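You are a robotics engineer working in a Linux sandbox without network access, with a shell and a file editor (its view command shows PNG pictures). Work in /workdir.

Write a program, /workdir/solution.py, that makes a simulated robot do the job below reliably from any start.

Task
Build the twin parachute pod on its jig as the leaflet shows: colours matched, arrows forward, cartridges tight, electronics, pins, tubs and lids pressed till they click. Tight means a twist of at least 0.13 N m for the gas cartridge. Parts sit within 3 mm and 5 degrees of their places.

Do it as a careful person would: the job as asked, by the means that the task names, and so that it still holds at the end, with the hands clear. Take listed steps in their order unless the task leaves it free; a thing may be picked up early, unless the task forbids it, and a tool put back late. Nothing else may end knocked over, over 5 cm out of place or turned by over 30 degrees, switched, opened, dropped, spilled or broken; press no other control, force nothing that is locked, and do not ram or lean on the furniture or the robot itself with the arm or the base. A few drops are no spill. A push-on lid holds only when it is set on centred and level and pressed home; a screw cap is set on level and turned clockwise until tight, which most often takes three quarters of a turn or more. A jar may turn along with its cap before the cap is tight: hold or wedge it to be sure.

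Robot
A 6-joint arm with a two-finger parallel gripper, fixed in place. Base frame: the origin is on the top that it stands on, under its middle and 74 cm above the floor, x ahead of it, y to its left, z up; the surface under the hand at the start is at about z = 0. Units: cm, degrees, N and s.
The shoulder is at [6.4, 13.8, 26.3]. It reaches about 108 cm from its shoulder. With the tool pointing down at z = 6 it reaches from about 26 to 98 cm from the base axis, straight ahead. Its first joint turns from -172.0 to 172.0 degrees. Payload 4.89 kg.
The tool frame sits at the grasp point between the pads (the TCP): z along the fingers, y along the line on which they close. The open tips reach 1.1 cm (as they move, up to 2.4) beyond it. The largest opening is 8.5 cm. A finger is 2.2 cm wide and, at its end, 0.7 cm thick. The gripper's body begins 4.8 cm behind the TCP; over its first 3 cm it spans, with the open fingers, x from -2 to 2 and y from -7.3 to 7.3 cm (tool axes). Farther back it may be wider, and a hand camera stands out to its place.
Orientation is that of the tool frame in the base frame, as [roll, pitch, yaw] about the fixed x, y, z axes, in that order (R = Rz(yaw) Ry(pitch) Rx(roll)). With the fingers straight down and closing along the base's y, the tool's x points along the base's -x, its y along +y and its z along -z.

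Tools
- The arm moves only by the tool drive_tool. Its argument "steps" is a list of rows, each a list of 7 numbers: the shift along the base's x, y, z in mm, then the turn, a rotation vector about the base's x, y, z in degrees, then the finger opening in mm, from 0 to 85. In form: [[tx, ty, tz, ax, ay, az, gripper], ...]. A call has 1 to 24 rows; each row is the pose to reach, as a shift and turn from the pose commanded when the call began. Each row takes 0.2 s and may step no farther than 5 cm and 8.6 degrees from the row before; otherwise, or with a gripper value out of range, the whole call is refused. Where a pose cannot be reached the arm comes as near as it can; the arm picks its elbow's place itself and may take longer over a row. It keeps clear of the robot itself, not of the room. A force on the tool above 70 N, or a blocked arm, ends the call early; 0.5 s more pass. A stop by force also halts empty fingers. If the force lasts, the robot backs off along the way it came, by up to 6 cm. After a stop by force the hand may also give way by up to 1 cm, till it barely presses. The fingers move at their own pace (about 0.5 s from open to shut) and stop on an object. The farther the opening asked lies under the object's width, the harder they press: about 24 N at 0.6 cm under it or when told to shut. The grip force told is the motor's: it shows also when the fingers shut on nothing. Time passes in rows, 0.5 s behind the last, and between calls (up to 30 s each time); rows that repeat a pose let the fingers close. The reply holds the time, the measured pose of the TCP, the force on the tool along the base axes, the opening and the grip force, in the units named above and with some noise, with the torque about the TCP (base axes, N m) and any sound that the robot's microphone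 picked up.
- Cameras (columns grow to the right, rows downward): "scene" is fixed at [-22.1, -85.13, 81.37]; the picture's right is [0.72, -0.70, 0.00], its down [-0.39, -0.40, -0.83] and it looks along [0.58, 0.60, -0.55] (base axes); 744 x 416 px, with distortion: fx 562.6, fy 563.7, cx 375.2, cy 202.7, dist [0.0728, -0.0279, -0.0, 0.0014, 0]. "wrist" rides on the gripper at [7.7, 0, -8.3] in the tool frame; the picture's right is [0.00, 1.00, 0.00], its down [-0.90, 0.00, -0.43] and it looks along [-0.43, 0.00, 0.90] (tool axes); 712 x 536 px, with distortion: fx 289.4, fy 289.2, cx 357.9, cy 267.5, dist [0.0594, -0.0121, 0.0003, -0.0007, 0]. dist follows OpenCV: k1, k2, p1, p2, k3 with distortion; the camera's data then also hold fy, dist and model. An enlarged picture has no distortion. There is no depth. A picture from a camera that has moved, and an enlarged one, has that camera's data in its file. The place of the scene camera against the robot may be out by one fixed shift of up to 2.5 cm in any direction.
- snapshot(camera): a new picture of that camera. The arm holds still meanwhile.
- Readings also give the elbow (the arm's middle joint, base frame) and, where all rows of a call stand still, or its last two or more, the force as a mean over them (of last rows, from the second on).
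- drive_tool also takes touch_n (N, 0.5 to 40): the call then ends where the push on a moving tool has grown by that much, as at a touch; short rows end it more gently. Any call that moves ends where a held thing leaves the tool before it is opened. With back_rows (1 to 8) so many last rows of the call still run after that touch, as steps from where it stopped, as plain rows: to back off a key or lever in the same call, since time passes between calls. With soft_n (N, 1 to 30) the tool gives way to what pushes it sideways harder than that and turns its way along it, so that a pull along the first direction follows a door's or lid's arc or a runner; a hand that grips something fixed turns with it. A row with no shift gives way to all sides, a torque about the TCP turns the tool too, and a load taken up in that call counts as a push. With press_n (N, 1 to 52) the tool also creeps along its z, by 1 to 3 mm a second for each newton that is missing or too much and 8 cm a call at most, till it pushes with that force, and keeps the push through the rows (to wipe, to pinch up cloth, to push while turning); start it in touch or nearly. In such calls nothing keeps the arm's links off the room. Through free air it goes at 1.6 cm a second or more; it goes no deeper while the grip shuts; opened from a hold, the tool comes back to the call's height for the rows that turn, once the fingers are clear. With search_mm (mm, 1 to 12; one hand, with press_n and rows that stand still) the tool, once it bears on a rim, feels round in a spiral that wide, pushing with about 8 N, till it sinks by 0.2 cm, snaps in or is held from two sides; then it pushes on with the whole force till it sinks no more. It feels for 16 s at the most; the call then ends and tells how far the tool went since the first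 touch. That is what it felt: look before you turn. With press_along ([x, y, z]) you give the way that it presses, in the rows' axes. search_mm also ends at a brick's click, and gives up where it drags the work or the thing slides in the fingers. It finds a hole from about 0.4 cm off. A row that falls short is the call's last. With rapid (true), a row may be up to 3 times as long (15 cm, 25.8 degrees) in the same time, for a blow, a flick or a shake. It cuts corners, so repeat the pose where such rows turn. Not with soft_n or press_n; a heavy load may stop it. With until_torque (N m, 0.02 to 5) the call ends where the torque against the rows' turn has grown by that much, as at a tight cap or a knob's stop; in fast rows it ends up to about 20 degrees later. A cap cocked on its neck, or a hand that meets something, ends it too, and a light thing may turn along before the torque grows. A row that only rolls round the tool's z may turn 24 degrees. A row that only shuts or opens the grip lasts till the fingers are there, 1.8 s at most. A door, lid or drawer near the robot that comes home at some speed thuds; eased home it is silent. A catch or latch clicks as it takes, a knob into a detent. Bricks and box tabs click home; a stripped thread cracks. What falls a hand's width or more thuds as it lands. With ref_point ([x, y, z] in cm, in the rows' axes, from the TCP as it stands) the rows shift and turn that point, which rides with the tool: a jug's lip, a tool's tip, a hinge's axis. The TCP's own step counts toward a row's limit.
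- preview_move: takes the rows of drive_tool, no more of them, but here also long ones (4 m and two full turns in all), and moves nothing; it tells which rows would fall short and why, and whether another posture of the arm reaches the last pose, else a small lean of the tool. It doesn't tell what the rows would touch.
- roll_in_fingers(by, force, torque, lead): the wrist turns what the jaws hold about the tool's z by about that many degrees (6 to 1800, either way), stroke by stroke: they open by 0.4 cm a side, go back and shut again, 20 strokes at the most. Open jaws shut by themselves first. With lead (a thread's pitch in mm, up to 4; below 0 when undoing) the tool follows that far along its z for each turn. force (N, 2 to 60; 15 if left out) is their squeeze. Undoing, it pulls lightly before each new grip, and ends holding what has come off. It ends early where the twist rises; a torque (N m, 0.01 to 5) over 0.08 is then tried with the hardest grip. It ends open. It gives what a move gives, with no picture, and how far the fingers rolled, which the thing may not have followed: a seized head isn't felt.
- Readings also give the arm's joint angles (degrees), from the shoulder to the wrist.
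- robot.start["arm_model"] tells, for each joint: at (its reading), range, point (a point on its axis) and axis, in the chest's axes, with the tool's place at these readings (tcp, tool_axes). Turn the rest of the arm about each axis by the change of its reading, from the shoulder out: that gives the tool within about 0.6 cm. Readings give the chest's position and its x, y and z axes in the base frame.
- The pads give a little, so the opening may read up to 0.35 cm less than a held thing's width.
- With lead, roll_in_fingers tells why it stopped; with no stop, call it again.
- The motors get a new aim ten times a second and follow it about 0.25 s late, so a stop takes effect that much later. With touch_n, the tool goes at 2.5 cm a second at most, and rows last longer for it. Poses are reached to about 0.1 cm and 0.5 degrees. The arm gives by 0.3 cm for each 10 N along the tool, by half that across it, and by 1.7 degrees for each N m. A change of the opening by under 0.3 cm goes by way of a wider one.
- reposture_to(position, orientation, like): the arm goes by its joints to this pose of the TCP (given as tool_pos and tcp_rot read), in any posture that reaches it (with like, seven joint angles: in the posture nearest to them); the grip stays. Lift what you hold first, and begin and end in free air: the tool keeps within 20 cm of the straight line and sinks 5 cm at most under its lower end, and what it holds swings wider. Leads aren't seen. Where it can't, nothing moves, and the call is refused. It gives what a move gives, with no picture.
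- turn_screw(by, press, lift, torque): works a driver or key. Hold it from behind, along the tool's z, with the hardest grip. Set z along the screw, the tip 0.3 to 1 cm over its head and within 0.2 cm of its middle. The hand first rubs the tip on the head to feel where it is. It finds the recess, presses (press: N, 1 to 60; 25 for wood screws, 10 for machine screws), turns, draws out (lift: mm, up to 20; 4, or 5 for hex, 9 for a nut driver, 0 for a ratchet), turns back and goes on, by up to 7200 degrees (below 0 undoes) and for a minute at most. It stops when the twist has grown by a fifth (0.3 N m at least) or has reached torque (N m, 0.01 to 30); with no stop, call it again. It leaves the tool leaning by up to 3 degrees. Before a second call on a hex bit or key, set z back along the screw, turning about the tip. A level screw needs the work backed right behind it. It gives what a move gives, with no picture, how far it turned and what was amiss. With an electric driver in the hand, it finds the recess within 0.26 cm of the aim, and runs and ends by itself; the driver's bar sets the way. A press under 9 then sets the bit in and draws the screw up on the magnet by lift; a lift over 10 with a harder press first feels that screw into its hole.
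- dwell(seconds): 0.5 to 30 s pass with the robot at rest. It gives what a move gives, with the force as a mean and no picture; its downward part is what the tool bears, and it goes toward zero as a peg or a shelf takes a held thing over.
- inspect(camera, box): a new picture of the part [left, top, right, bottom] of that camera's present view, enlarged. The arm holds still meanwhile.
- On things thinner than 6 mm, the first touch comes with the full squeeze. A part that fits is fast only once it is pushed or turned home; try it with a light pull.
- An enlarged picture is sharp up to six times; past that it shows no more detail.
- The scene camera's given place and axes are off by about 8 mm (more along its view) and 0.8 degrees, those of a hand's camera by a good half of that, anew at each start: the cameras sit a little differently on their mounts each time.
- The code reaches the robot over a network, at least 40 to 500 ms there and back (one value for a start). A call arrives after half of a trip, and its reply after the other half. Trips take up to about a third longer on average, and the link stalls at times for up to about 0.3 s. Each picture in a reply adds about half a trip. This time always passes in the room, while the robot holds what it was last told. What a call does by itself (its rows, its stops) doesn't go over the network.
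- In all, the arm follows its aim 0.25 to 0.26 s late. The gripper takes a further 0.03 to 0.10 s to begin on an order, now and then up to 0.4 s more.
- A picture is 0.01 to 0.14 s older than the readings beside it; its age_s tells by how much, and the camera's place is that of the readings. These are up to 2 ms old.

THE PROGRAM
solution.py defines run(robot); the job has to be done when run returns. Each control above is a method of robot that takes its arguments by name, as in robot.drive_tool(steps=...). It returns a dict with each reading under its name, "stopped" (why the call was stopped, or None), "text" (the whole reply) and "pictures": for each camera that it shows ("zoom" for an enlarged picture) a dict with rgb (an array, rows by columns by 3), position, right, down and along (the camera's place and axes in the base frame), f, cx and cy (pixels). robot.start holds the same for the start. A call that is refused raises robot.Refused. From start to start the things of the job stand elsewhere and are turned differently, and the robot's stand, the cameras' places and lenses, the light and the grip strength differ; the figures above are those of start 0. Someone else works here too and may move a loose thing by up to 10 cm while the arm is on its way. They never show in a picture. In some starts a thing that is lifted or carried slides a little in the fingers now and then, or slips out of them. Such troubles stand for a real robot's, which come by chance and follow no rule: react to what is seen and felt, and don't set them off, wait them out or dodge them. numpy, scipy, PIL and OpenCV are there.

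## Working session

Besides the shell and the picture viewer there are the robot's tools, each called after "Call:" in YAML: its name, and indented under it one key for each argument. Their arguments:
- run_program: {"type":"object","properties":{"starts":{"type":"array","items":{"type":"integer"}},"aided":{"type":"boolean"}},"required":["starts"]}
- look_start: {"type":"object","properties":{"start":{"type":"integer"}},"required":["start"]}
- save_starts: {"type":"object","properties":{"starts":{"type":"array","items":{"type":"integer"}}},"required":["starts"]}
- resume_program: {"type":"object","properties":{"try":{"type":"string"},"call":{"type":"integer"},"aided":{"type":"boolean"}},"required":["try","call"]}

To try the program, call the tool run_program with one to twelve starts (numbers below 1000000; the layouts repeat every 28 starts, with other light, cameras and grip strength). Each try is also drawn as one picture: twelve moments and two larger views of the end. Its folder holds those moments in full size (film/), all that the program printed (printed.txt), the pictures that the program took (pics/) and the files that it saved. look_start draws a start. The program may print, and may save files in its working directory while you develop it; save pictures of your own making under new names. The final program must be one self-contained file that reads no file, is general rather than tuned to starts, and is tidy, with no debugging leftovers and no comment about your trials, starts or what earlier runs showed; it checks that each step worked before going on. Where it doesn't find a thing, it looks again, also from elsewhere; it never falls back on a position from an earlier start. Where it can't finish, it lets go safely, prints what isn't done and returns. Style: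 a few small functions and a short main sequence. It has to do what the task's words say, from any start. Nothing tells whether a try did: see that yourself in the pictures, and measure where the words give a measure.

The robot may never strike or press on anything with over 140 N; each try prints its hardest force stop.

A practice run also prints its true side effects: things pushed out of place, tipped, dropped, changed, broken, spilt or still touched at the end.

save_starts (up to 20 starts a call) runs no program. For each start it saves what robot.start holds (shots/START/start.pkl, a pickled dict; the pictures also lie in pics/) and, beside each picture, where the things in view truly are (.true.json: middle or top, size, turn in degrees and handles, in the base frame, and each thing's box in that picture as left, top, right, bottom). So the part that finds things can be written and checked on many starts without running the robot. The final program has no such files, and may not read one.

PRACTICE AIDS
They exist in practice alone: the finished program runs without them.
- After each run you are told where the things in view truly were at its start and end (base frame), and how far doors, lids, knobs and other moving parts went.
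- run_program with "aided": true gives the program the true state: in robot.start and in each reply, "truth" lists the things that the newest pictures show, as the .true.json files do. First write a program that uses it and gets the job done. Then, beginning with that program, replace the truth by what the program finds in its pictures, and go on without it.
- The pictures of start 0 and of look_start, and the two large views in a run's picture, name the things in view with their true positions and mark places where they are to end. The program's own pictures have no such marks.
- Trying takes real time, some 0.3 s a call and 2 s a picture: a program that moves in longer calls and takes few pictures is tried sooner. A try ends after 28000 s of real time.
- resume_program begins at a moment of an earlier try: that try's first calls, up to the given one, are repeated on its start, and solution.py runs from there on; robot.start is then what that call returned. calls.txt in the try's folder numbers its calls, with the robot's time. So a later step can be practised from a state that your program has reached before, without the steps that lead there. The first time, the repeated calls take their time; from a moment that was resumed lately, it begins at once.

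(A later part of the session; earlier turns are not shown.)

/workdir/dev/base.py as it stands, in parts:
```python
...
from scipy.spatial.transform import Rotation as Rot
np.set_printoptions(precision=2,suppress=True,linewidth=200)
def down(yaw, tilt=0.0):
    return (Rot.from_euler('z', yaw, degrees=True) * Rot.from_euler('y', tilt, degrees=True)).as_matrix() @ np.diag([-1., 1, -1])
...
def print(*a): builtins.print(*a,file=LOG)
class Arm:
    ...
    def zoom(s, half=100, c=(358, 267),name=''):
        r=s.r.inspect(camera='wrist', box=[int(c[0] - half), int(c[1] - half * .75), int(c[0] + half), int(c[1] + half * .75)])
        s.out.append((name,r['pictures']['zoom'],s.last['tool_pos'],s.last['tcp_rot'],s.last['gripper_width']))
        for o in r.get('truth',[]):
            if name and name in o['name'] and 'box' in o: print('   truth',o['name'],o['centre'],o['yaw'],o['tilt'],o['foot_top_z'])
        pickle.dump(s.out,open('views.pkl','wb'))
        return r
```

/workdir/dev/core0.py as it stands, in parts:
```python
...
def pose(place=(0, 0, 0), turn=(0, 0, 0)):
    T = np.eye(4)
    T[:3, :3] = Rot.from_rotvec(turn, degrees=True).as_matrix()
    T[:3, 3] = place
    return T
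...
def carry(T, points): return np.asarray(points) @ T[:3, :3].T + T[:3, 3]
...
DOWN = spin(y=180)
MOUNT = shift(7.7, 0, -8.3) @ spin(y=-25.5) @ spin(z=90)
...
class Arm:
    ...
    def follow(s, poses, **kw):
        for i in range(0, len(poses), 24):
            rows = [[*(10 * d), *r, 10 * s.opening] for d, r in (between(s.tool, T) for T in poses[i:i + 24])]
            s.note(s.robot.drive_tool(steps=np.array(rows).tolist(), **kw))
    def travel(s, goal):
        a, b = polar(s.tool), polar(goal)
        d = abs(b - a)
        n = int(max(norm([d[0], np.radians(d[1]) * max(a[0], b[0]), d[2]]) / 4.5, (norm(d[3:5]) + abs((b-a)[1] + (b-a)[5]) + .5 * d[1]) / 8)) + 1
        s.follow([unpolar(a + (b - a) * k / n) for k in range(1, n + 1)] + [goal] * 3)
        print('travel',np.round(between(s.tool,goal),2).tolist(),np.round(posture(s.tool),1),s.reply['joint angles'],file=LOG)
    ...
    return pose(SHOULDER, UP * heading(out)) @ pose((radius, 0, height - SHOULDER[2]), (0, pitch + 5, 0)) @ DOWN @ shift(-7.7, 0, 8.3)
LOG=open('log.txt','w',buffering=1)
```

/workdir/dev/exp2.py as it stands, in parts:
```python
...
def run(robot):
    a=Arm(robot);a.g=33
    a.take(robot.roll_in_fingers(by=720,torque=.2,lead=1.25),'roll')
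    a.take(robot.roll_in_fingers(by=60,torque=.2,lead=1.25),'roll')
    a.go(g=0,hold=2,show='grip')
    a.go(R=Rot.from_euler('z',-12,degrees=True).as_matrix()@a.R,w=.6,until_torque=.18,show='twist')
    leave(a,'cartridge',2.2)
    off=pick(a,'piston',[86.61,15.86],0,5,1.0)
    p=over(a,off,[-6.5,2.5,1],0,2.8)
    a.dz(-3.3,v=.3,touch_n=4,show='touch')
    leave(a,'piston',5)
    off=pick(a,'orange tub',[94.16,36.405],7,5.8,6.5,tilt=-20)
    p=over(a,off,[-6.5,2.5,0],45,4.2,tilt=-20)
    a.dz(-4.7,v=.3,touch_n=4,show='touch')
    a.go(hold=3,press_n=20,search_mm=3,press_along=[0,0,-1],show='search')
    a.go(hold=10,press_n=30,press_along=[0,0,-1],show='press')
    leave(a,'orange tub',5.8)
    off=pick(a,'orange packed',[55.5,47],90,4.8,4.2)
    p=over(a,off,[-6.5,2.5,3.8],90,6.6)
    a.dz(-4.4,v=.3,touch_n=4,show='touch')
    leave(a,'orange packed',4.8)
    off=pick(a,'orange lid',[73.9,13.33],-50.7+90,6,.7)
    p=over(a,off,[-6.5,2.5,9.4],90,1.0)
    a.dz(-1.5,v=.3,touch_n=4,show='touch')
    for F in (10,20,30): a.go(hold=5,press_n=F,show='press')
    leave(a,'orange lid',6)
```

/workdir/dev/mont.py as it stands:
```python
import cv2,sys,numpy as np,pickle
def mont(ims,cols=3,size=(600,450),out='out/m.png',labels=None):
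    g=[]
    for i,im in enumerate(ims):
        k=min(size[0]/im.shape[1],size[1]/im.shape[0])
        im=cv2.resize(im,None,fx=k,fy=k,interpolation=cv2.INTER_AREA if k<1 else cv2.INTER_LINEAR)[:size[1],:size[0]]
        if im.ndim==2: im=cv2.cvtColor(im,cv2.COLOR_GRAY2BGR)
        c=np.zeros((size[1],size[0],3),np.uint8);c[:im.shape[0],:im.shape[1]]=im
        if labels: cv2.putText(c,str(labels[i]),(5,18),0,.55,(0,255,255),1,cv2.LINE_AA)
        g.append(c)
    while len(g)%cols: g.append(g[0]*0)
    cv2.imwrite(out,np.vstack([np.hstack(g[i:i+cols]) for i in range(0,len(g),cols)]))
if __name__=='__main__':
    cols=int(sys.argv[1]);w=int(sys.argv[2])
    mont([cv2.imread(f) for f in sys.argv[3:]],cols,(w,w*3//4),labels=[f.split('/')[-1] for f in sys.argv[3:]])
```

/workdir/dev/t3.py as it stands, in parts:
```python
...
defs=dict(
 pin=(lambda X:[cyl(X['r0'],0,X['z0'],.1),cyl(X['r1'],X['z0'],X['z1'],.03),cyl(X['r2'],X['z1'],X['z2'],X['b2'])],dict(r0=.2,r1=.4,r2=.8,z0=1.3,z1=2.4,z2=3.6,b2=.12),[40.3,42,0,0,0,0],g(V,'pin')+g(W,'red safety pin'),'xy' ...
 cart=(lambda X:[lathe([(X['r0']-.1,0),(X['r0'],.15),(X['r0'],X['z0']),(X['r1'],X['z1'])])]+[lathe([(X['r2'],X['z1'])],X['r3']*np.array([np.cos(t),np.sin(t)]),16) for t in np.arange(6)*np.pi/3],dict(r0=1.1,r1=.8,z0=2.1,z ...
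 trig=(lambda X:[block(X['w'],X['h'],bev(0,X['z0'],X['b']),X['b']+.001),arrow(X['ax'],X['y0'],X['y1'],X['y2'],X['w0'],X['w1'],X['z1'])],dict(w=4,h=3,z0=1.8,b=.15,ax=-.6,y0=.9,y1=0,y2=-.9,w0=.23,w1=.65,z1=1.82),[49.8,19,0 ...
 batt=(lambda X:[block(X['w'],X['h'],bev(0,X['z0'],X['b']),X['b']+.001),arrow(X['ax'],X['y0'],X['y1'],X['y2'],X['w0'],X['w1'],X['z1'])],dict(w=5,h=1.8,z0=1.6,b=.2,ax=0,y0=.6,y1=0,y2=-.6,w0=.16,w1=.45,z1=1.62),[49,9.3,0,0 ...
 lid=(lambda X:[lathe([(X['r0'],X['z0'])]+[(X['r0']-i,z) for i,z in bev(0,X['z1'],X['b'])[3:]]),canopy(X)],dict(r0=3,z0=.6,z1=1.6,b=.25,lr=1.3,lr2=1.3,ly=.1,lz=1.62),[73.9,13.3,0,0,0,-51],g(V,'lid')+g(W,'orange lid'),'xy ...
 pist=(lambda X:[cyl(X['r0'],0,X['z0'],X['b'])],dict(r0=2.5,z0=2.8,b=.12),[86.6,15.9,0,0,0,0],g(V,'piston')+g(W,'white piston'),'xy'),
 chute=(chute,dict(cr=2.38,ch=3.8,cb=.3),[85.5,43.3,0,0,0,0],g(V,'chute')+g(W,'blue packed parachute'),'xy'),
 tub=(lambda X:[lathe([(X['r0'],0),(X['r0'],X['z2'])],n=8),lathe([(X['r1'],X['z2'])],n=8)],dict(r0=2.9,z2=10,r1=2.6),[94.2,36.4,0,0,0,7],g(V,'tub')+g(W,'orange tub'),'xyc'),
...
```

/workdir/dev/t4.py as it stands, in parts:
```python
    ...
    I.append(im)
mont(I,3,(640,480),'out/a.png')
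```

```bash
cd /workdir; cat > dev/col.py <<'E'
import pickle,glob,sys,numpy as np,cv2
sys.path.insert(0,'dev')
exec(open('dev/core0.py').read().replace("LOG=open('log.txt','w',buffering=1)",""))
import matplotlib;matplotlib.use('Agg')
import matplotlib.pyplot as plt
def ring(r,z,n=40): t=np.arange(n)*6.283/n;return np.c_[r*np.cos(t),r*np.sin(t),t*0+z]
S={'white piston':[('white',ring(1.5,2.8))],'orange lid':[('orange',ring(2.3,1.6)),('icon',ring(.3,1.69)+[0,.7,0])],'blue lid':[('blue',ring(2.3,1.6))],
'orange packed parachute':[('ochute',ring(1.7,5.4))],'blue packed parachute':[('bchute',ring(1.7,3.8))],'gas cartridge':[('brass',np.r_[ring(.7,2.4),ring(.95,2.2)])],
'red safety pin':[('red',ring(.5,3.6))],'yellow backup battery':[('yellow',ring(.5,1.7)+[1.5,0,0])],'green trigger unit':[('green',ring(.4,1.9)+[1,-.5,0])],'blue tub':[('dark',np.r_[ring(2,8.4),ring(2.75,8.4)])]}
pts={}
for f in sorted(glob.glob('runs/01[34]_*/views.pkl')):
    D=pickle.load(open(f,'rb'));T=[]
    for v in D['views']:
        p=v['pic'];L=np.log(cv2.GaussianBlur(p['rgb'].astype(np.float32),(0,0),1)+8)
        if v['name'] not in S: continue
        o=[o for o in D['truth'] if np.allclose(o['centre'],v['at'])][0]
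        if o['tilt']>5: continue
        t=np.median(L.reshape(-1,3),0);T.append(t)
        X=pose([*o['centre'][:2],o['foot_top_z'][0]],[0,0,o['yaw']])
        for c,P in S[v['name']]+[('table',ring(o['size'][0]/2+1.5,0,20))]:
            q=carry(inv(v['tool']@MOUNT)@X,P);uv=(q[:,:2]/q[:,2:]*p['f']+[p['cx'],p['cy']]).round().astype(int).clip(0,[700,500])
            pts.setdefault(c,[]).append(L[uv[:,1],uv[:,0]]-t)
    T=np.array(T);print(f,np.exp(np.median(T,0)).round(),(T-T[:,1:2]).std(0).round(3),np.exp([T[:,1].min(),T[:,1].max()]).round())
fig,ax=plt.subplots(1,3,figsize=(21,8))
for c,P in pts.items():
    P=np.vstack(P)
    for a in ax[:2]: a.plot(P[:,0]-P[:,1],P[:,2]-P[:,1],'.',ms=2,label=c)
    ax[2].plot(P.max(1),P[:,2]-(P[:,1]+P[:,0])/2,'.',ms=2)
ax[1].set_xlim(-.3,.2);ax[1].set_ylim(-.2,.5);ax[0].legend(markerscale=6);[a.grid() for a in ax];plt.tight_layout();plt.savefig('out/a.png',dpi=90)
E
python3 dev/col.py
```

```text
Traceback (most recent call last):
  File "/workdir/dev/col.py", line 4, in <module>
    import matplotlib;matplotlib.use('Agg')
    ^^^^^^^^^^^^^^^^^
ModuleNotFoundError: No module named 'matplotlib'
```

View /workdir/out/a.png

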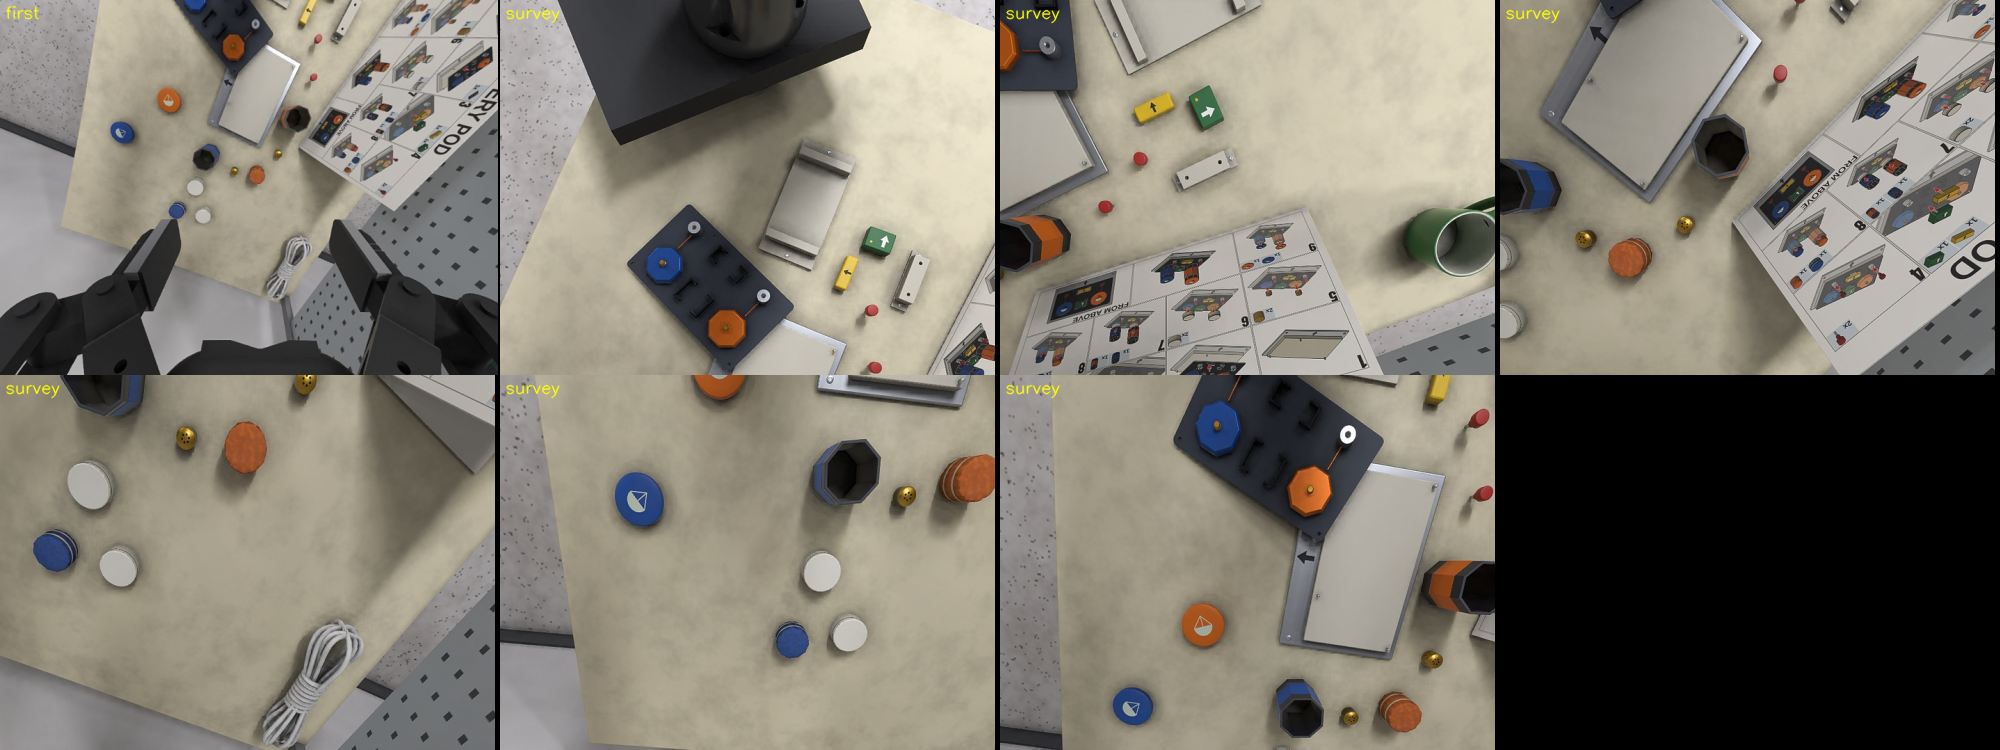

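```bash
cd /workdir; python3 - <<'E'
s=open('dev/col.py').read()
s=s.replace("import matplotlib;matplotlib.use('Agg')\nimport matplotlib.pyplot as plt\n","np.set_printoptions(precision=2,suppress=True,linewidth=200)\n")
s=s[:s.index('fig,ax')]+'''
for c,P in pts.items():
    P=np.vstack(P);u=P[:,0]-P[:,1];v=(P[:,0]+P[:,1])/2-P[:,2];q=[.5,5,50,95,99.5]
    print('%7s'%c,'u',np.percentile(u,q),'v',np.percentile(v,q),'hue',np.percentile((np.degrees(np.arctan2(v,u))+45)%360-45,q).round(),'L',np.percentile(P.max(1),q))
'''
open('dev/col.py','w').write(s)
E
python3 dev/col.py
```

```text
runs/013_start28/views.pkl [120. 113.  94.] [0.01 0.   0.01] [ 87. 122.]
runs/013_start29/views.pkl [130. 135. 118.] [0.01 0.   0.01] [126. 171.]
runs/013_start46/views.pkl [159. 151. 132.] [0.01 0.   0.01] [129. 179.]
runs/014_start56/views.pkl [127. 122. 104.] [0.04 0.   0.06] [ 54. 140.]
runs/014_start57/views.pkl [133. 133. 120.] [0.01 0.   0.  ] [111. 142.]
runs/014_start58/views.pkl [139. 136. 116.] [0.04 0.   0.01] [ 90. 171.]
runs/014_start60/views.pkl [129. 136. 124.] [0.01 0.   0.01] [117. 184.]
runs/014_start61/views.pkl [123. 120. 105.] [0.01 0.   0.03] [ 85. 140.]
runs/014_start62/views.pkl [138. 138. 122.] [0.   0.   0.01] [125. 153.]
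runs/014_start63/views.pkl [158. 145. 119.] [0.01 0.   0.  ] [121. 165.]
runs/014_start64/views.pkl [131. 127. 108.] [0.01 0.   0.01] [115. 150.]
runs/014_start65/views.pkl [115. 111. 100.] [0.03 0.   0.03] [ 89. 138.]
runs/014_start66/views.pkl [127. 122. 109.] [0.02 0.   0.01] [110. 134.]
runs/014_start67/views.pkl [158. 143. 116.] [0.01 0.   0.01] [119. 159.]
    red u [-0.01 -0.    0.85  1.07  1.13] v [-0.13 -0.01  0.34  0.48  0.53] hue [-18.  18.  24. 226. 288.] L [-0.89 -0.48 -0.14  0.05  0.23]
  table u [-0.37 -0.04 -0.    0.02  0.55] v [-0.82 -0.11  0.    0.04  0.72] hue [-38.  12. 131. 272. 311.] L [-1.64 -0.41 -0.02  0.12  0.38]
 orange u [0.39 0.49 0.58 0.6  0.61] v [0.45 0.7  1.07 1.21 1.27] hue [49. 54. 61. 64. 65.] L [-0.29 -0.03  0.06  0.15  0.17]
   icon u [-0.18 -0.16 -0.14  0.56  0.6 ] v [-0.15 -0.13 -0.12  1.    1.1 ] hue [ 46.  57. 219. 223. 226.] L [0.   0.05 0.21 0.27 0.29]
  brass u [-0.02 -0.01  0.19  0.22  0.26] v [-0.02 -0.01  0.85  1.01  1.08] hue [-24.  54.  78. 238. 303.] L [-1.6  -0.87 -0.32  0.22  0.64]
   blue u [-0.7  -0.64 -0.53 -0.38 -0.16] v [-1.09 -1.06 -0.98 -0.84 -0.42] hue [237. 239. 242. 245. 249.] L [-0.3  -0.13 -0.04  0.05  0.08]
  white u [-0.04 -0.04 -0.03 -0.03 -0.02] v [-0.13 -0.13 -0.12 -0.11 -0.1 ] hue [249. 251. 254. 258. 260.] L [0.19 0.21 0.27 0.35 0.38]
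 bchute u [-0.42 -0.41 -0.37 -0.29 -0.01] v [-0.88 -0.86 -0.82 -0.68 -0.03] hue [244. 245. 246. 248. 258.] L [-0.7  -0.31 -0.11 -0.    0.06]
   dark u [-0.28 -0.2  -0.07  0.01  0.03] v [-0.54 -0.45 -0.24  0.01  0.04] hue [-10.  75. 251. 265. 297.] L [-2.18 -1.9  -1.3  -0.04  0.11]
  green u [-0.77 -0.74 -0.59 -0.47 -0.37] v [-0.08 -0.07 -0.05  0.    0.05] hue [175. 180. 185. 188. 190.] L [-0.76 -0.63 -0.49 -0.11 -0.09]
 ochute u [0.18 0.49 0.53 0.55 0.57] v [0.2  0.61 0.68 0.76 0.8 ] hue [48. 50. 52. 54. 55.] L [-0.35 -0.18 -0.04  0.1   0.19]
 yellow u [-0.02  0.    0.13  0.18  0.19] v [-0.04 -0.02  1.11  1.36  1.45] hue [ 26.  77.  83. 257. 304.] L [-1.25 -0.42  0.1   0.59  0.66]
```

```bash
cd /workdir; mkdir -p src; cat > src/a_geometry.py <<'E'
"""Builds the twin parachute pod on its jig. Lengths are cm, angles degrees, poses 4 x 4 matrices."""
from dataclasses import dataclass, field
from functools import lru_cache
from itertools import product

import cv2
import numpy as np
from numpy.linalg import inv, norm
from scipy.optimize import least_squares
from scipy.spatial.transform import Rotation


# ---------------------------------------------------------------- geometry

UP = np.array([0., 0., 1.])


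def pose(place=(0, 0, 0), turn=(0, 0, 0)):
    frame = np.eye(4)
    frame[:3, :3] = cv2.Rodrigues(np.radians(np.asarray(turn, float)))[0]
    frame[:3, 3] = place
    return frame


def shift(x=0., y=0., z=0.):
    return pose((x, y, z))


def spin(x=0., y=0., z=0.):
    return pose(turn=(x, y, z))


def apply(frame, points):
    return np.asarray(points) @ frame[:3, :3].T + frame[:3, 3]


def between(a, b):
    """The shift and the turn, in base axes, that lead from pose a to pose b."""
    return b[:3, 3] - a[:3, 3], Rotation.from_matrix(b[:3, :3] @ a[:3, :3].T).as_rotvec(degrees=True)


def heading(vector):
    return np.degrees(np.arctan2(vector[1], vector[0]))


def wrap(angle):
    return (angle + 180) % 360 - 180


def swing(a, b):
    """The smallest turn that takes direction a to direction b."""
    axis = np.cross(a, b)
    return axis / (norm(axis) + 1e-12) * np.degrees(np.arctan2(norm(axis), np.dot(a, b)))


def ramp(value, zero, one):
    return np.clip((value - zero) / (one - zero), 0, 1)


E
cat > dev/cls.py <<'E'
import pickle,glob,sys
sys.path.insert(0,'dev')
from mont import mont
exec(open('src/a_geometry.py').read())
def chroma(rgb):
    r,g,b=np.log(cv2.GaussianBlur(rgb.astype(np.float32),(0,0),.9)+8).transpose(2,0,1)
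    return r-g,(r+g)/2-b,np.maximum(np.maximum(r,g),b)
def tint(rgb):
    u,v,L=(c[:300,150:560] for c in chroma(rgb))
    H,a,b=np.histogram2d(u.ravel(),v.ravel(),80,[[-.2,.2],[0,.4]]);H=cv2.GaussianBlur(H,(0,0),2);i,j=np.unravel_index(H.argmax(),H.shape);return a[i]+.0025,b[j]+.0025
def classes(rgb,t):
    u,v,L=chroma(rgb);u=u-t[0];v=v-t[1];s=np.hypot(u,v);h=heading((u,v))
    L=L-np.log(140)
    hue=lambda c,w,a,b:ramp(abs(wrap(h-c)),w+5,w)*ramp(s,a,b)
    m=dict(red=hue(20,15,.25,.5),orange=hue(55,11,.2,.5),yellow=hue(82,10,.15,.45),green=hue(183,20,.15,.35),blue=hue(243,15,.5,.7))
    col=np.max(list(m.values()),0)
    m['dark']=ramp(L,-.55,-.85)*(1-col)
    m['table']=ramp(s,.1,.06)*ramp(L,-1.1,-.8)
    m['white']=ramp(v,-.05,-.09)*ramp(L,-.85,-.55)*(1-col)
    return m
C=dict(red=(0,0,255),orange=(0,128,255),yellow=(0,255,255),green=(0,200,0),blue=(255,60,0),dark=(110,0,110),table=(70,110,120),white=(255,255,255))
ims=[]
def add(rgb,t):
    m=classes(rgb,t);ims.extend([rgb[...,::-1],sum(m[k][...,None]*C[k] for k in m).clip(0,255).astype(np.uint8)])
for s,i in [(56,2),(67,12),(65,4),(63,8),(61,6)]:
    V=pickle.load(open(f'runs/014_start{s}/views.pkl','rb'))['views'];t=tint(V[0]['pic']['rgb']);print(t);add(V[i]['pic']['rgb'],t)
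V=pickle.load(open(f'runs/011_start10/views.pkl','rb'))+pickle.load(open(f'runs/012_start10/views.pkl','rb'))
t=tint(V[14][1]['rgb']);print(t)
for i in(0,2,4,8,14,15,16): add(V[i][1]['rgb'],t)
mont(ims,6,(336,252),'out/a.png')
E
python3 dev/cls.py
```

```text
(np.float64(0.04249999999999998), np.float64(0.1825))
(np.float64(0.09249999999999997), np.float64(0.1275))
(np.float64(0.027499999999999993), np.float64(0.1225))
(np.float64(0.08750000000000002), np.float64(0.2475))
(np.float64(0.017499999999999984), np.float64(0.1375))
(np.float64(0.017499999999999984), np.float64(0.17750000000000002))
```

View /workdir/out/a.png

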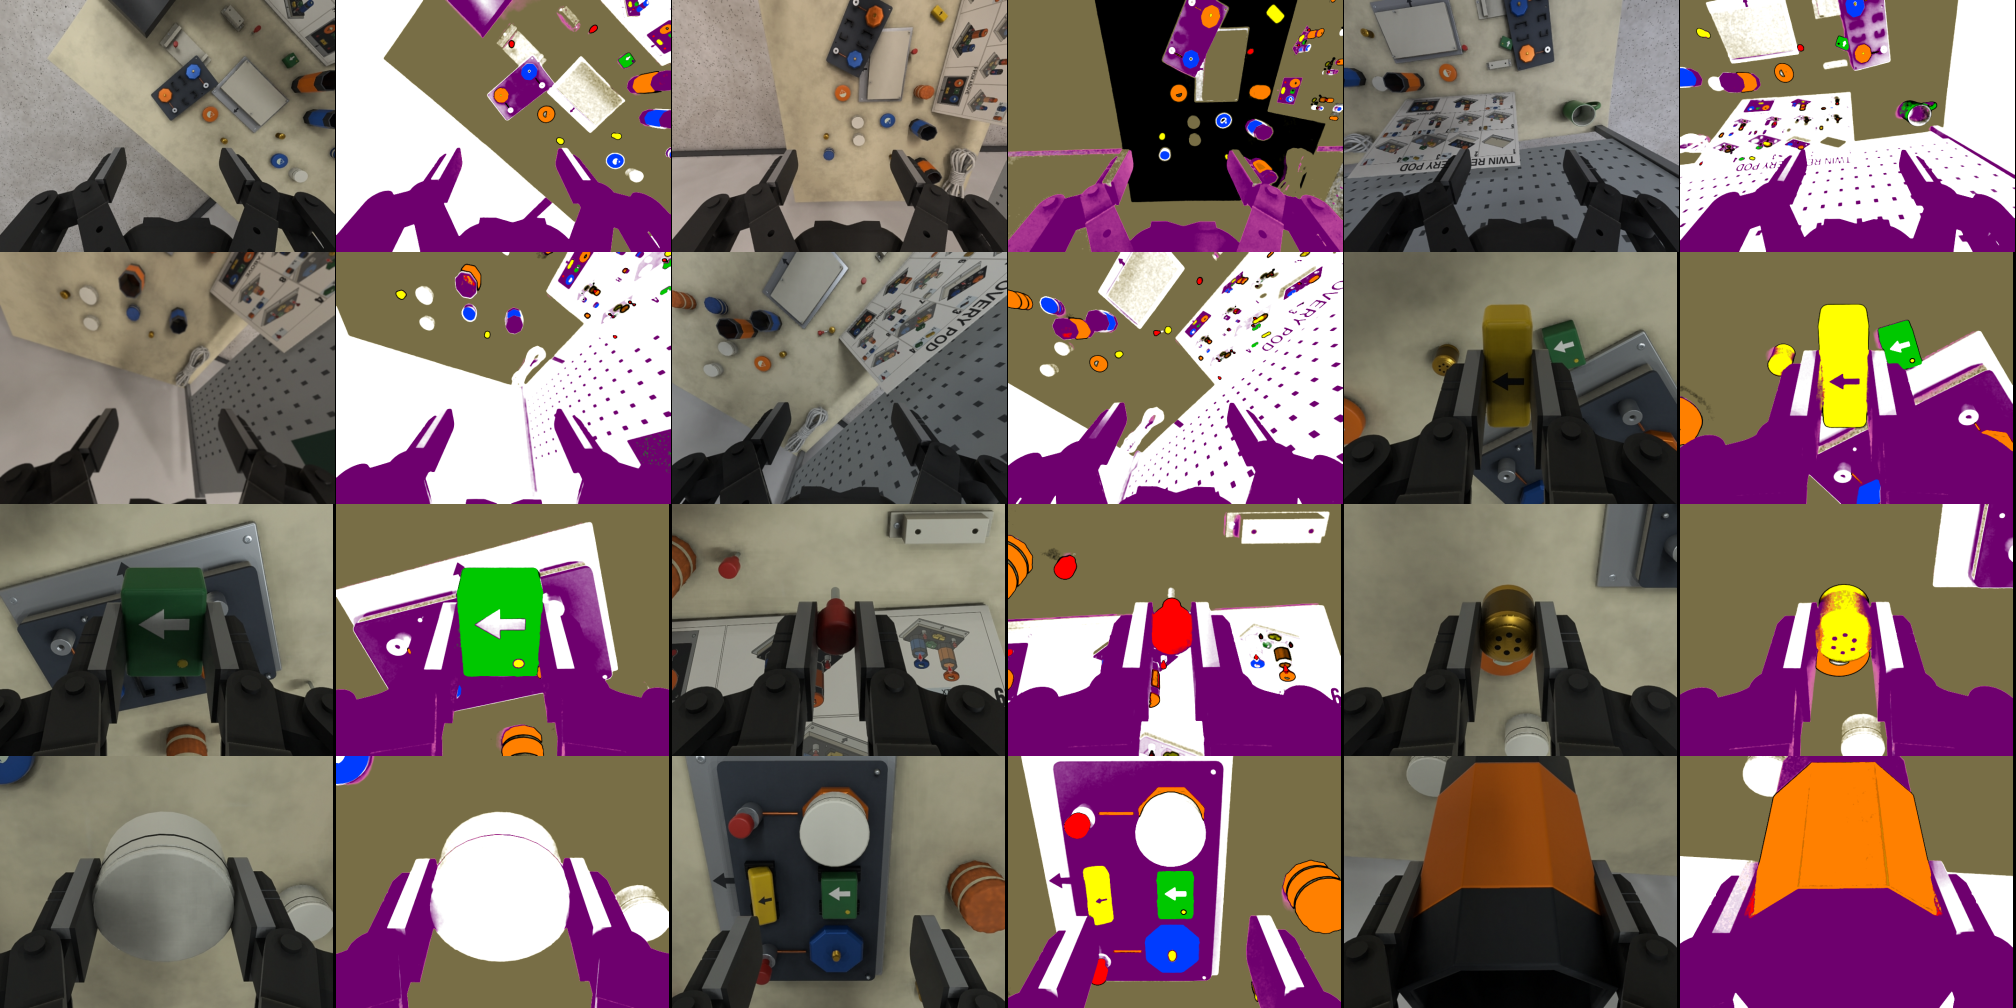

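```bash
cd /workdir; python3 - <<'E'
import pickle,sys,glob,cv2,numpy as np
sys.path.insert(0,'dev')
from mont import mont
for f in sorted(glob.glob('runs/014*/views.pkl')):
    V=pickle.load(open(f,'rb'))['views']
    def sh(im):
        g=cv2.cvtColor(im,cv2.COLOR_RGB2GRAY).astype(np.float32)
        m=lambda s:np.percentile(np.hypot(*np.gradient(cv2.GaussianBlur(g,(0,0),s))),99.7)
        return m(.7)/m(3)
    print(f[9:16],' '.join('%.1f'%sh(v['pic']['rgb']) for v in V), round(V[0]['pic'].get('age_s',0),2))
V=pickle.load(open('runs/014_start63/views.pkl','rb'))['views']
mont([v['pic']['rgb'][...,::-1] for v in V[5:10]+V[14:17]],4,(500,375),'out/a.png')
print(V[0]['pic'].keys())
E
```

```text
start56 3.0 2.8 3.0 3.8 3.4 3.4 3.2 2.8 2.8 2.6 3.0 3.0 2.9 2.2 2.6 2.9 2.8 2.6 3.0 2.3 3.5 3.4 2.6 3.8 3.0 3.2 2.5 3.0 2.5 4.2 2.6 2.9 2.7 0.02
start57 3.6 2.9 3.0 3.8 3.9 3.6 3.8 3.3 2.8 2.4 2.9 3.0 3.0 3.3 3.0 3.8 3.4 3.0 2.7 2.7 2.7 2.6 2.7 2.3 2.9 3.3 3.1 2.7 2.9 2.3 2.5 3.3 3.1 0.04
start58 3.1 2.7 3.1 4.1 3.7 3.7 3.6 3.3 2.8 2.7 3.0 3.5 3.0 1.5 2.1 2.5 3.9 3.8 3.7 3.7 3.1 3.7 3.4 2.9 2.5 2.9 3.3 3.3 2.7 2.3 2.8 3.2 3.4 0.13
start60 3.3 2.8 2.8 3.7 3.4 3.3 3.4 2.9 2.4 2.3 2.7 2.8 2.8 2.0 2.0 3.1 2.9 2.8 2.7 3.0 2.1 2.6 2.3 2.8 2.6 3.1 2.8 2.6 2.5 2.8 2.6 3.1 2.9 0.03
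start61 2.9 2.9 2.9 3.4 3.5 3.2 3.4 2.8 2.5 2.2 2.8 3.1 2.8 4.5 3.4 2.8 2.6 2.6 3.2 3.1 2.2 2.8 2.4 2.9 2.8 3.0 2.4 2.6 2.5 2.3 2.4 3.1 3.1 0.04
start62 3.0 2.6 2.8 3.5 3.3 3.4 3.3 3.0 2.7 2.4 2.8 2.9 2.8 3.1 2.9 2.6 2.8 2.6 2.7 2.6 2.3 2.4 4.2 3.6 2.9 2.8 2.5 2.1 2.3 2.5 2.7 3.0 2.9 0.1
start63 2.3 2.1 2.2 2.6 2.3 2.6 2.6 2.2 2.1 2.0 2.2 2.5 2.2 2.2 2.5 2.4 2.0 2.6 2.3 2.0 2.0 2.3 2.3 2.2 2.0 2.4 1.9 1.8 2.2 1.9 2.0 2.2 2.3 0.03
start64 2.9 2.3 2.6 3.3 3.1 3.3 3.2 2.8 2.6 2.2 2.5 3.0 2.7 2.3 2.5 2.3 2.8 2.1 3.5 3.1 2.9 2.1 2.4 2.8 3.0 2.8 2.5 2.3 2.5 2.3 2.5 2.9 3.0 0.04
start65 3.5 2.7 3.0 3.2 3.4 3.8 3.7 2.9 2.7 2.2 2.9 2.9 2.9 3.8 5.0 2.5 3.7 2.9 2.1 2.4 2.3 2.6 3.3 2.5 3.3 2.3 2.7 2.3 2.5 2.8 3.2 3.1 0.05
start66 2.7 2.0 2.5 3.0 2.9 3.0 2.9 2.5 2.3 2.2 2.4 2.8 2.5 2.7 2.4 2.1 1.6 1.9 2.7 2.7 2.2 2.9 2.6 1.9 2.6 2.6 2.3 2.7 2.3 2.1 2.2 2.6 2.7 0.02
start67 2.7 2.2 2.7 3.8 3.4 3.5 3.4 3.1 2.6 2.7 2.8 2.7 2.9 3.3 3.3 3.2 3.0 2.9 2.8 2.5 2.5 2.2 2.8 2.6 2.9 3.1 2.2 3.0 2.4 2.6 3.2 2.8 0.02
dict_keys(['position', 'right', 'down', 'along', 'f', 'cx', 'cy', 'fy', 'dist', 'model', 'age_s', 'rgb'])
```

View /workdir/out/a.png

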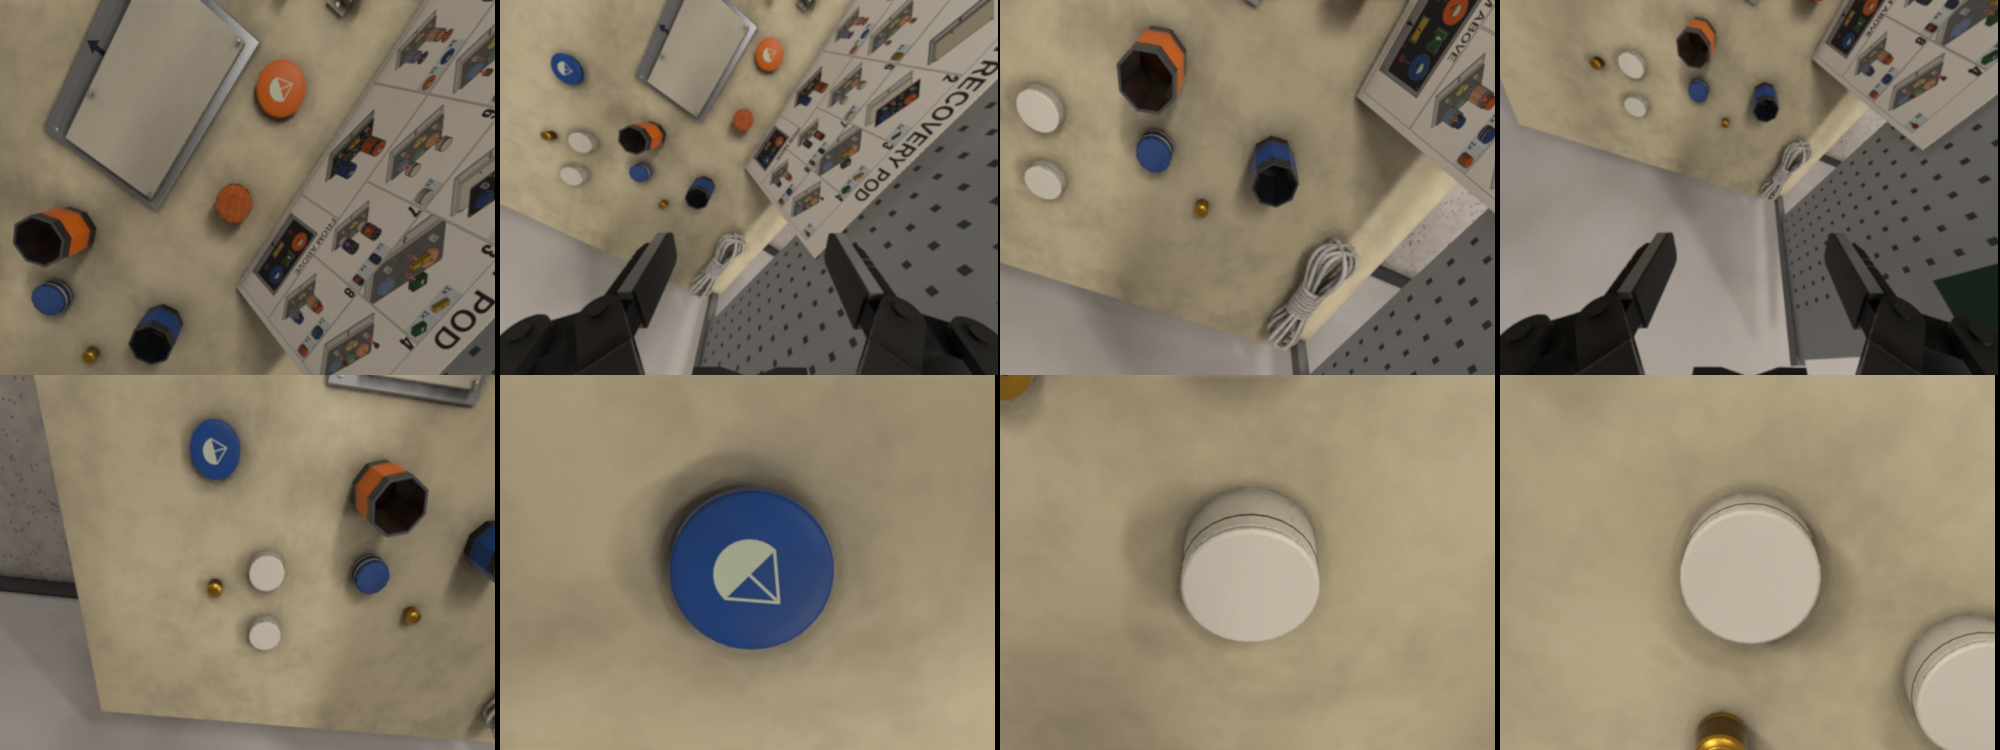

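```bash
cd /workdir; cat > dev/exp4.py <<'E'
def run(robot):
    a=Arm(robot);p=robot.start['pictures']['scene'];out=[]
    P=np.array([60,-10,42.]);d=P-p['position'];el=np.degrees(np.arcsin(-d[2]/norm(d)))
    a.travel(shift(z=15)@a.tool)
    for tw,w in [(0,8.5),(0,5.5),(0,3),(-90,3)]:
        a.opening=w;a.travel(pose(P,UP*heading(d))@spin(y=el)@spin(z=tw)@DOWN);a.follow([a.tool]*3)
        q=(carry(a.tool,[0,0,-6])-p['position'])@np.c_[p['right'],p['down'],p['along']];c=q[:2]/q[2]*p['f']+[p['cx'],p['cy']];h=14*p['f']/q[2]
        r=robot.inspect(camera='scene',box=[int(x) for x in(max(0,c[0]-h*1.2),max(0,c[1]-h),c[0]+h*1.2,c[1]+h)])
        out.append((r['pictures']['zoom'],a.tool,a.reply['gripper_width']))
    pickle.dump(out,open('views.pkl','wb'))
E
cat dev/core0.py dev/exp4.py > solution.py
```

```text
(no output)
```

Call:
run_program:
  starts: [29]
  aided: true

```text
start 29: the program ran to its end; ended at 24 s after 13 calls; force stops 0; side effects: none; picture: runs/015_start29/film.png
truly, at the start (base frame, cm): carrier plate middle [44.0, -18.7, 2.2], turned -30.0 degrees; white piston middle [87.0, -49.2, 1.4], turned 166.0 degrees; orange packed parachute middle [67.0, -39.1, 2.7], turned -150.0 degrees; white piston middle [76.2, -27.7, 1.4], turned 153.0 degrees; blue packed parachute middle [85.9, -62.0, 1.9], turned 128.0 degrees; green trigger unit middle [58.2, 8.4, 1.0], turned -74.0 degrees; yellow backup battery middle [62.3, 2.9, 0.9], turned -178.0 degrees; gas cartridge middle [86.3, -31.0, 1.2], turned -130.0 degrees; gas cartridge middle [74.9, -7.9, 1.2], turned -86.0 degrees; orange tub middle [91.1, -11.8, 5.0], turned 53.0 degrees; blue tub middle [78.0, -37.2, 4.2], turned 55.0 degrees; orange lid middle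 [74.5, -50.2, 0.8], turned 22.0 degrees; blue lid middle [95.2, -23.0, 0.8], turned -18.0 degrees; red safety pin middle [45.9, 18.0, 1.8], turned 98.0 degrees; red safety pin middle [73.0, -17.9, 2.4], turned -71.0 degrees
truly, at the end (base frame, cm): carrier plate middle [44.0, -18.7, 2.2], turned -30.0 degrees; white piston middle [87.0, -49.2, 1.4], turned 166.0 degrees; orange packed parachute middle [67.0, -39.1, 2.7], turned -150.0 degrees; white piston middle [76.2, -27.7, 1.4], turned 153.0 degrees; blue packed parachute middle [85.9, -62.0, 1.9], turned 128.0 degrees; green trigger unit middle [58.2, 8.4, 1.0], turned -74.0 degrees; yellow backup battery middle [62.3, 2.9, 0.9], turned -178.0 degrees; gas cartridge middle [86.3, -31.0, 1.2], turned -130.0 degrees; gas cartridge middle [74.9, -7.9, 1.2], turned -86.0 degrees; orange tub middle [91.1, -11.8, 5.0], turned 53.0 degrees; blue tub middle [78.0, -37.2, 4.2], turned 55.0 degrees; orange lid middle [74.5, -50.2, 0.8], turned 22.0 degrees; blue lid middle [95.2, -23.0, 0.8], turned -18.0 degrees; red safety pin middle [45.9, 18.0, 1.8], turned 98.0 degrees; red safety pin middle [73.0, -17.9, 2.4], turned -71.0 degrees; leaflet middle [76.9, 12.1, 13.3], turned -46.0 degrees
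```

```bash
cd /workdir; python3 - <<'E'
import pickle,sys
sys.path.insert(0,'dev')
from mont import mont
exec(open('src/a_geometry.py').read())
ims=[]
for i,(p,T,w) in enumerate(pickle.load(open('runs/015_start29/views.pkl','rb'))):
    a,z=np.meshgrid(np.arange(-12.5,12.5,.05),np.arange(-22,6,.05))
    P=np.stack([a,0*a,z] if i==3 else [0*a,a,z],-1);q=(apply(T,P)-p['position'])@np.c_[p['right'],p['down'],p['along']]
    uv=(q[...,:2]/q[...,2:]*p['f']+[p['cx'],p['cy']]).astype(np.float32)
    im=cv2.remap((255*(p['rgb'][...,::-1]/255)**.55).astype(np.uint8),uv[...,0],uv[...,1],1)
    for k in range(-12,13,2): cv2.line(im,(250+20*k,0),(250+20*k,560),(0,200,255) if k==0 else (0,120,0),1)
    for k in range(-22,6,2): cv2.line(im,(0,440+20*k),(500,440+20*k),(0,200,255) if k==0 else (0,120,0),1)
    ims.append(im)
mont(ims,4,(500,560),'out/a.png')
E
```

```text
(no output)
```

View /workdir/out/a.png

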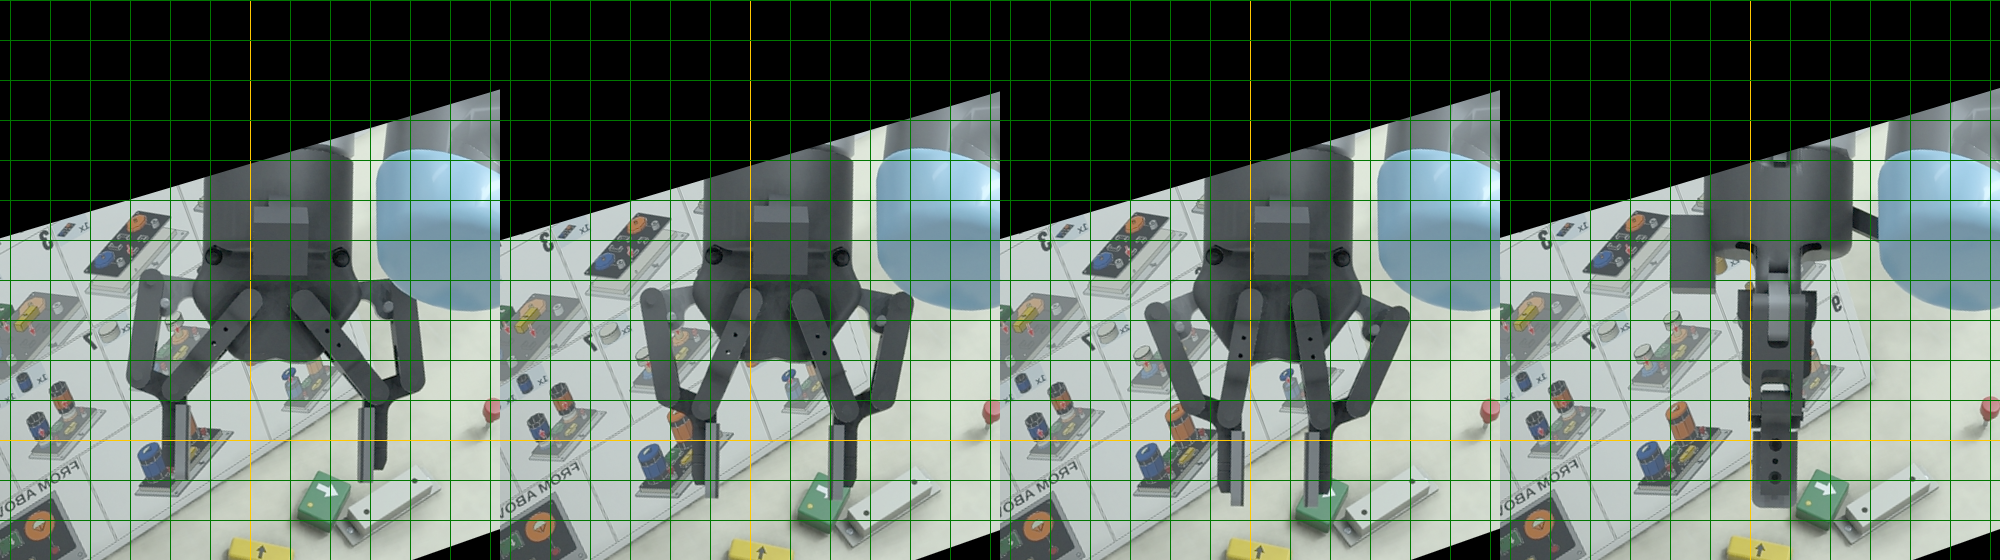

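```bash
cd /workdir; python3 -c "
import pickle;X=pickle.load(open('out/X.pkl','rb'));print({k:round(float(v),3) for k,v in X.items()})"; python3 - <<'E'
import pickle,sys,numpy as np
sys.path.insert(0,'dev')
from mont import mont
V=pickle.load(open(f'runs/006_start10/views.pkl','rb'))
I=[10,14,21,22,23,24,25,26,27,28]
mont([(255*(V[i][1]['rgb'][...,::-1]/255)**.7).astype(np.uint8) for i in I],5,(400,300),'out/a.png',[V[i][0] for i in I])
E
```

```text
{'pt': 0.043, 'pc': 0.574, 'hr': 0.231, 'hx': 10.204, 'hy': 5.702, 'hx2': 4.508, 'hy2': -5.608, 'ox': 6.505, 'oy': 2.499, 'oz': 0.979, 'oc': 0.2, 'ur': 0.298, 'uz': 1.849, 'sr': 0.888, 'sz': 1.639, 'sx': 7.003, 'sy': -4.209, 'sh': 0.338, 'bw': 23.797, 'bh': 16.771, 'bz': 0.6, 'by': -1.045, 'a0': -6.354, 'a1': -8.029, 'a2': -9.176, 'aw': 0.309, 'aW': 0.84, 'az': 0.577, 'jw': 21.568, 'jh': 12.59, 'jz': 1.887, 'gr': 0.191, 'gz': 2.727, 'or': 2.556, 'm0': 0.076, 'm1': -0.086, 'm2': 0.048, 'm3': -0.376, 'm4': 0.006, 'm5': 0.387, 'k0': 0.0, 'k1': 0.0, 'k2': 0.0, 'k3': 0.0, 'platex': 25.945, 'platey': 25.918, 'platez': 2.012, 'platea': -0.042, 'plateb': -0.0, 'platec': -0.002, 'jigx': 54.955, 'jigy': 31.417, 'jigz': -0.011, 'jiga': 0.136, 'jigb': -0.058, 'jigc': 0.011}
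```

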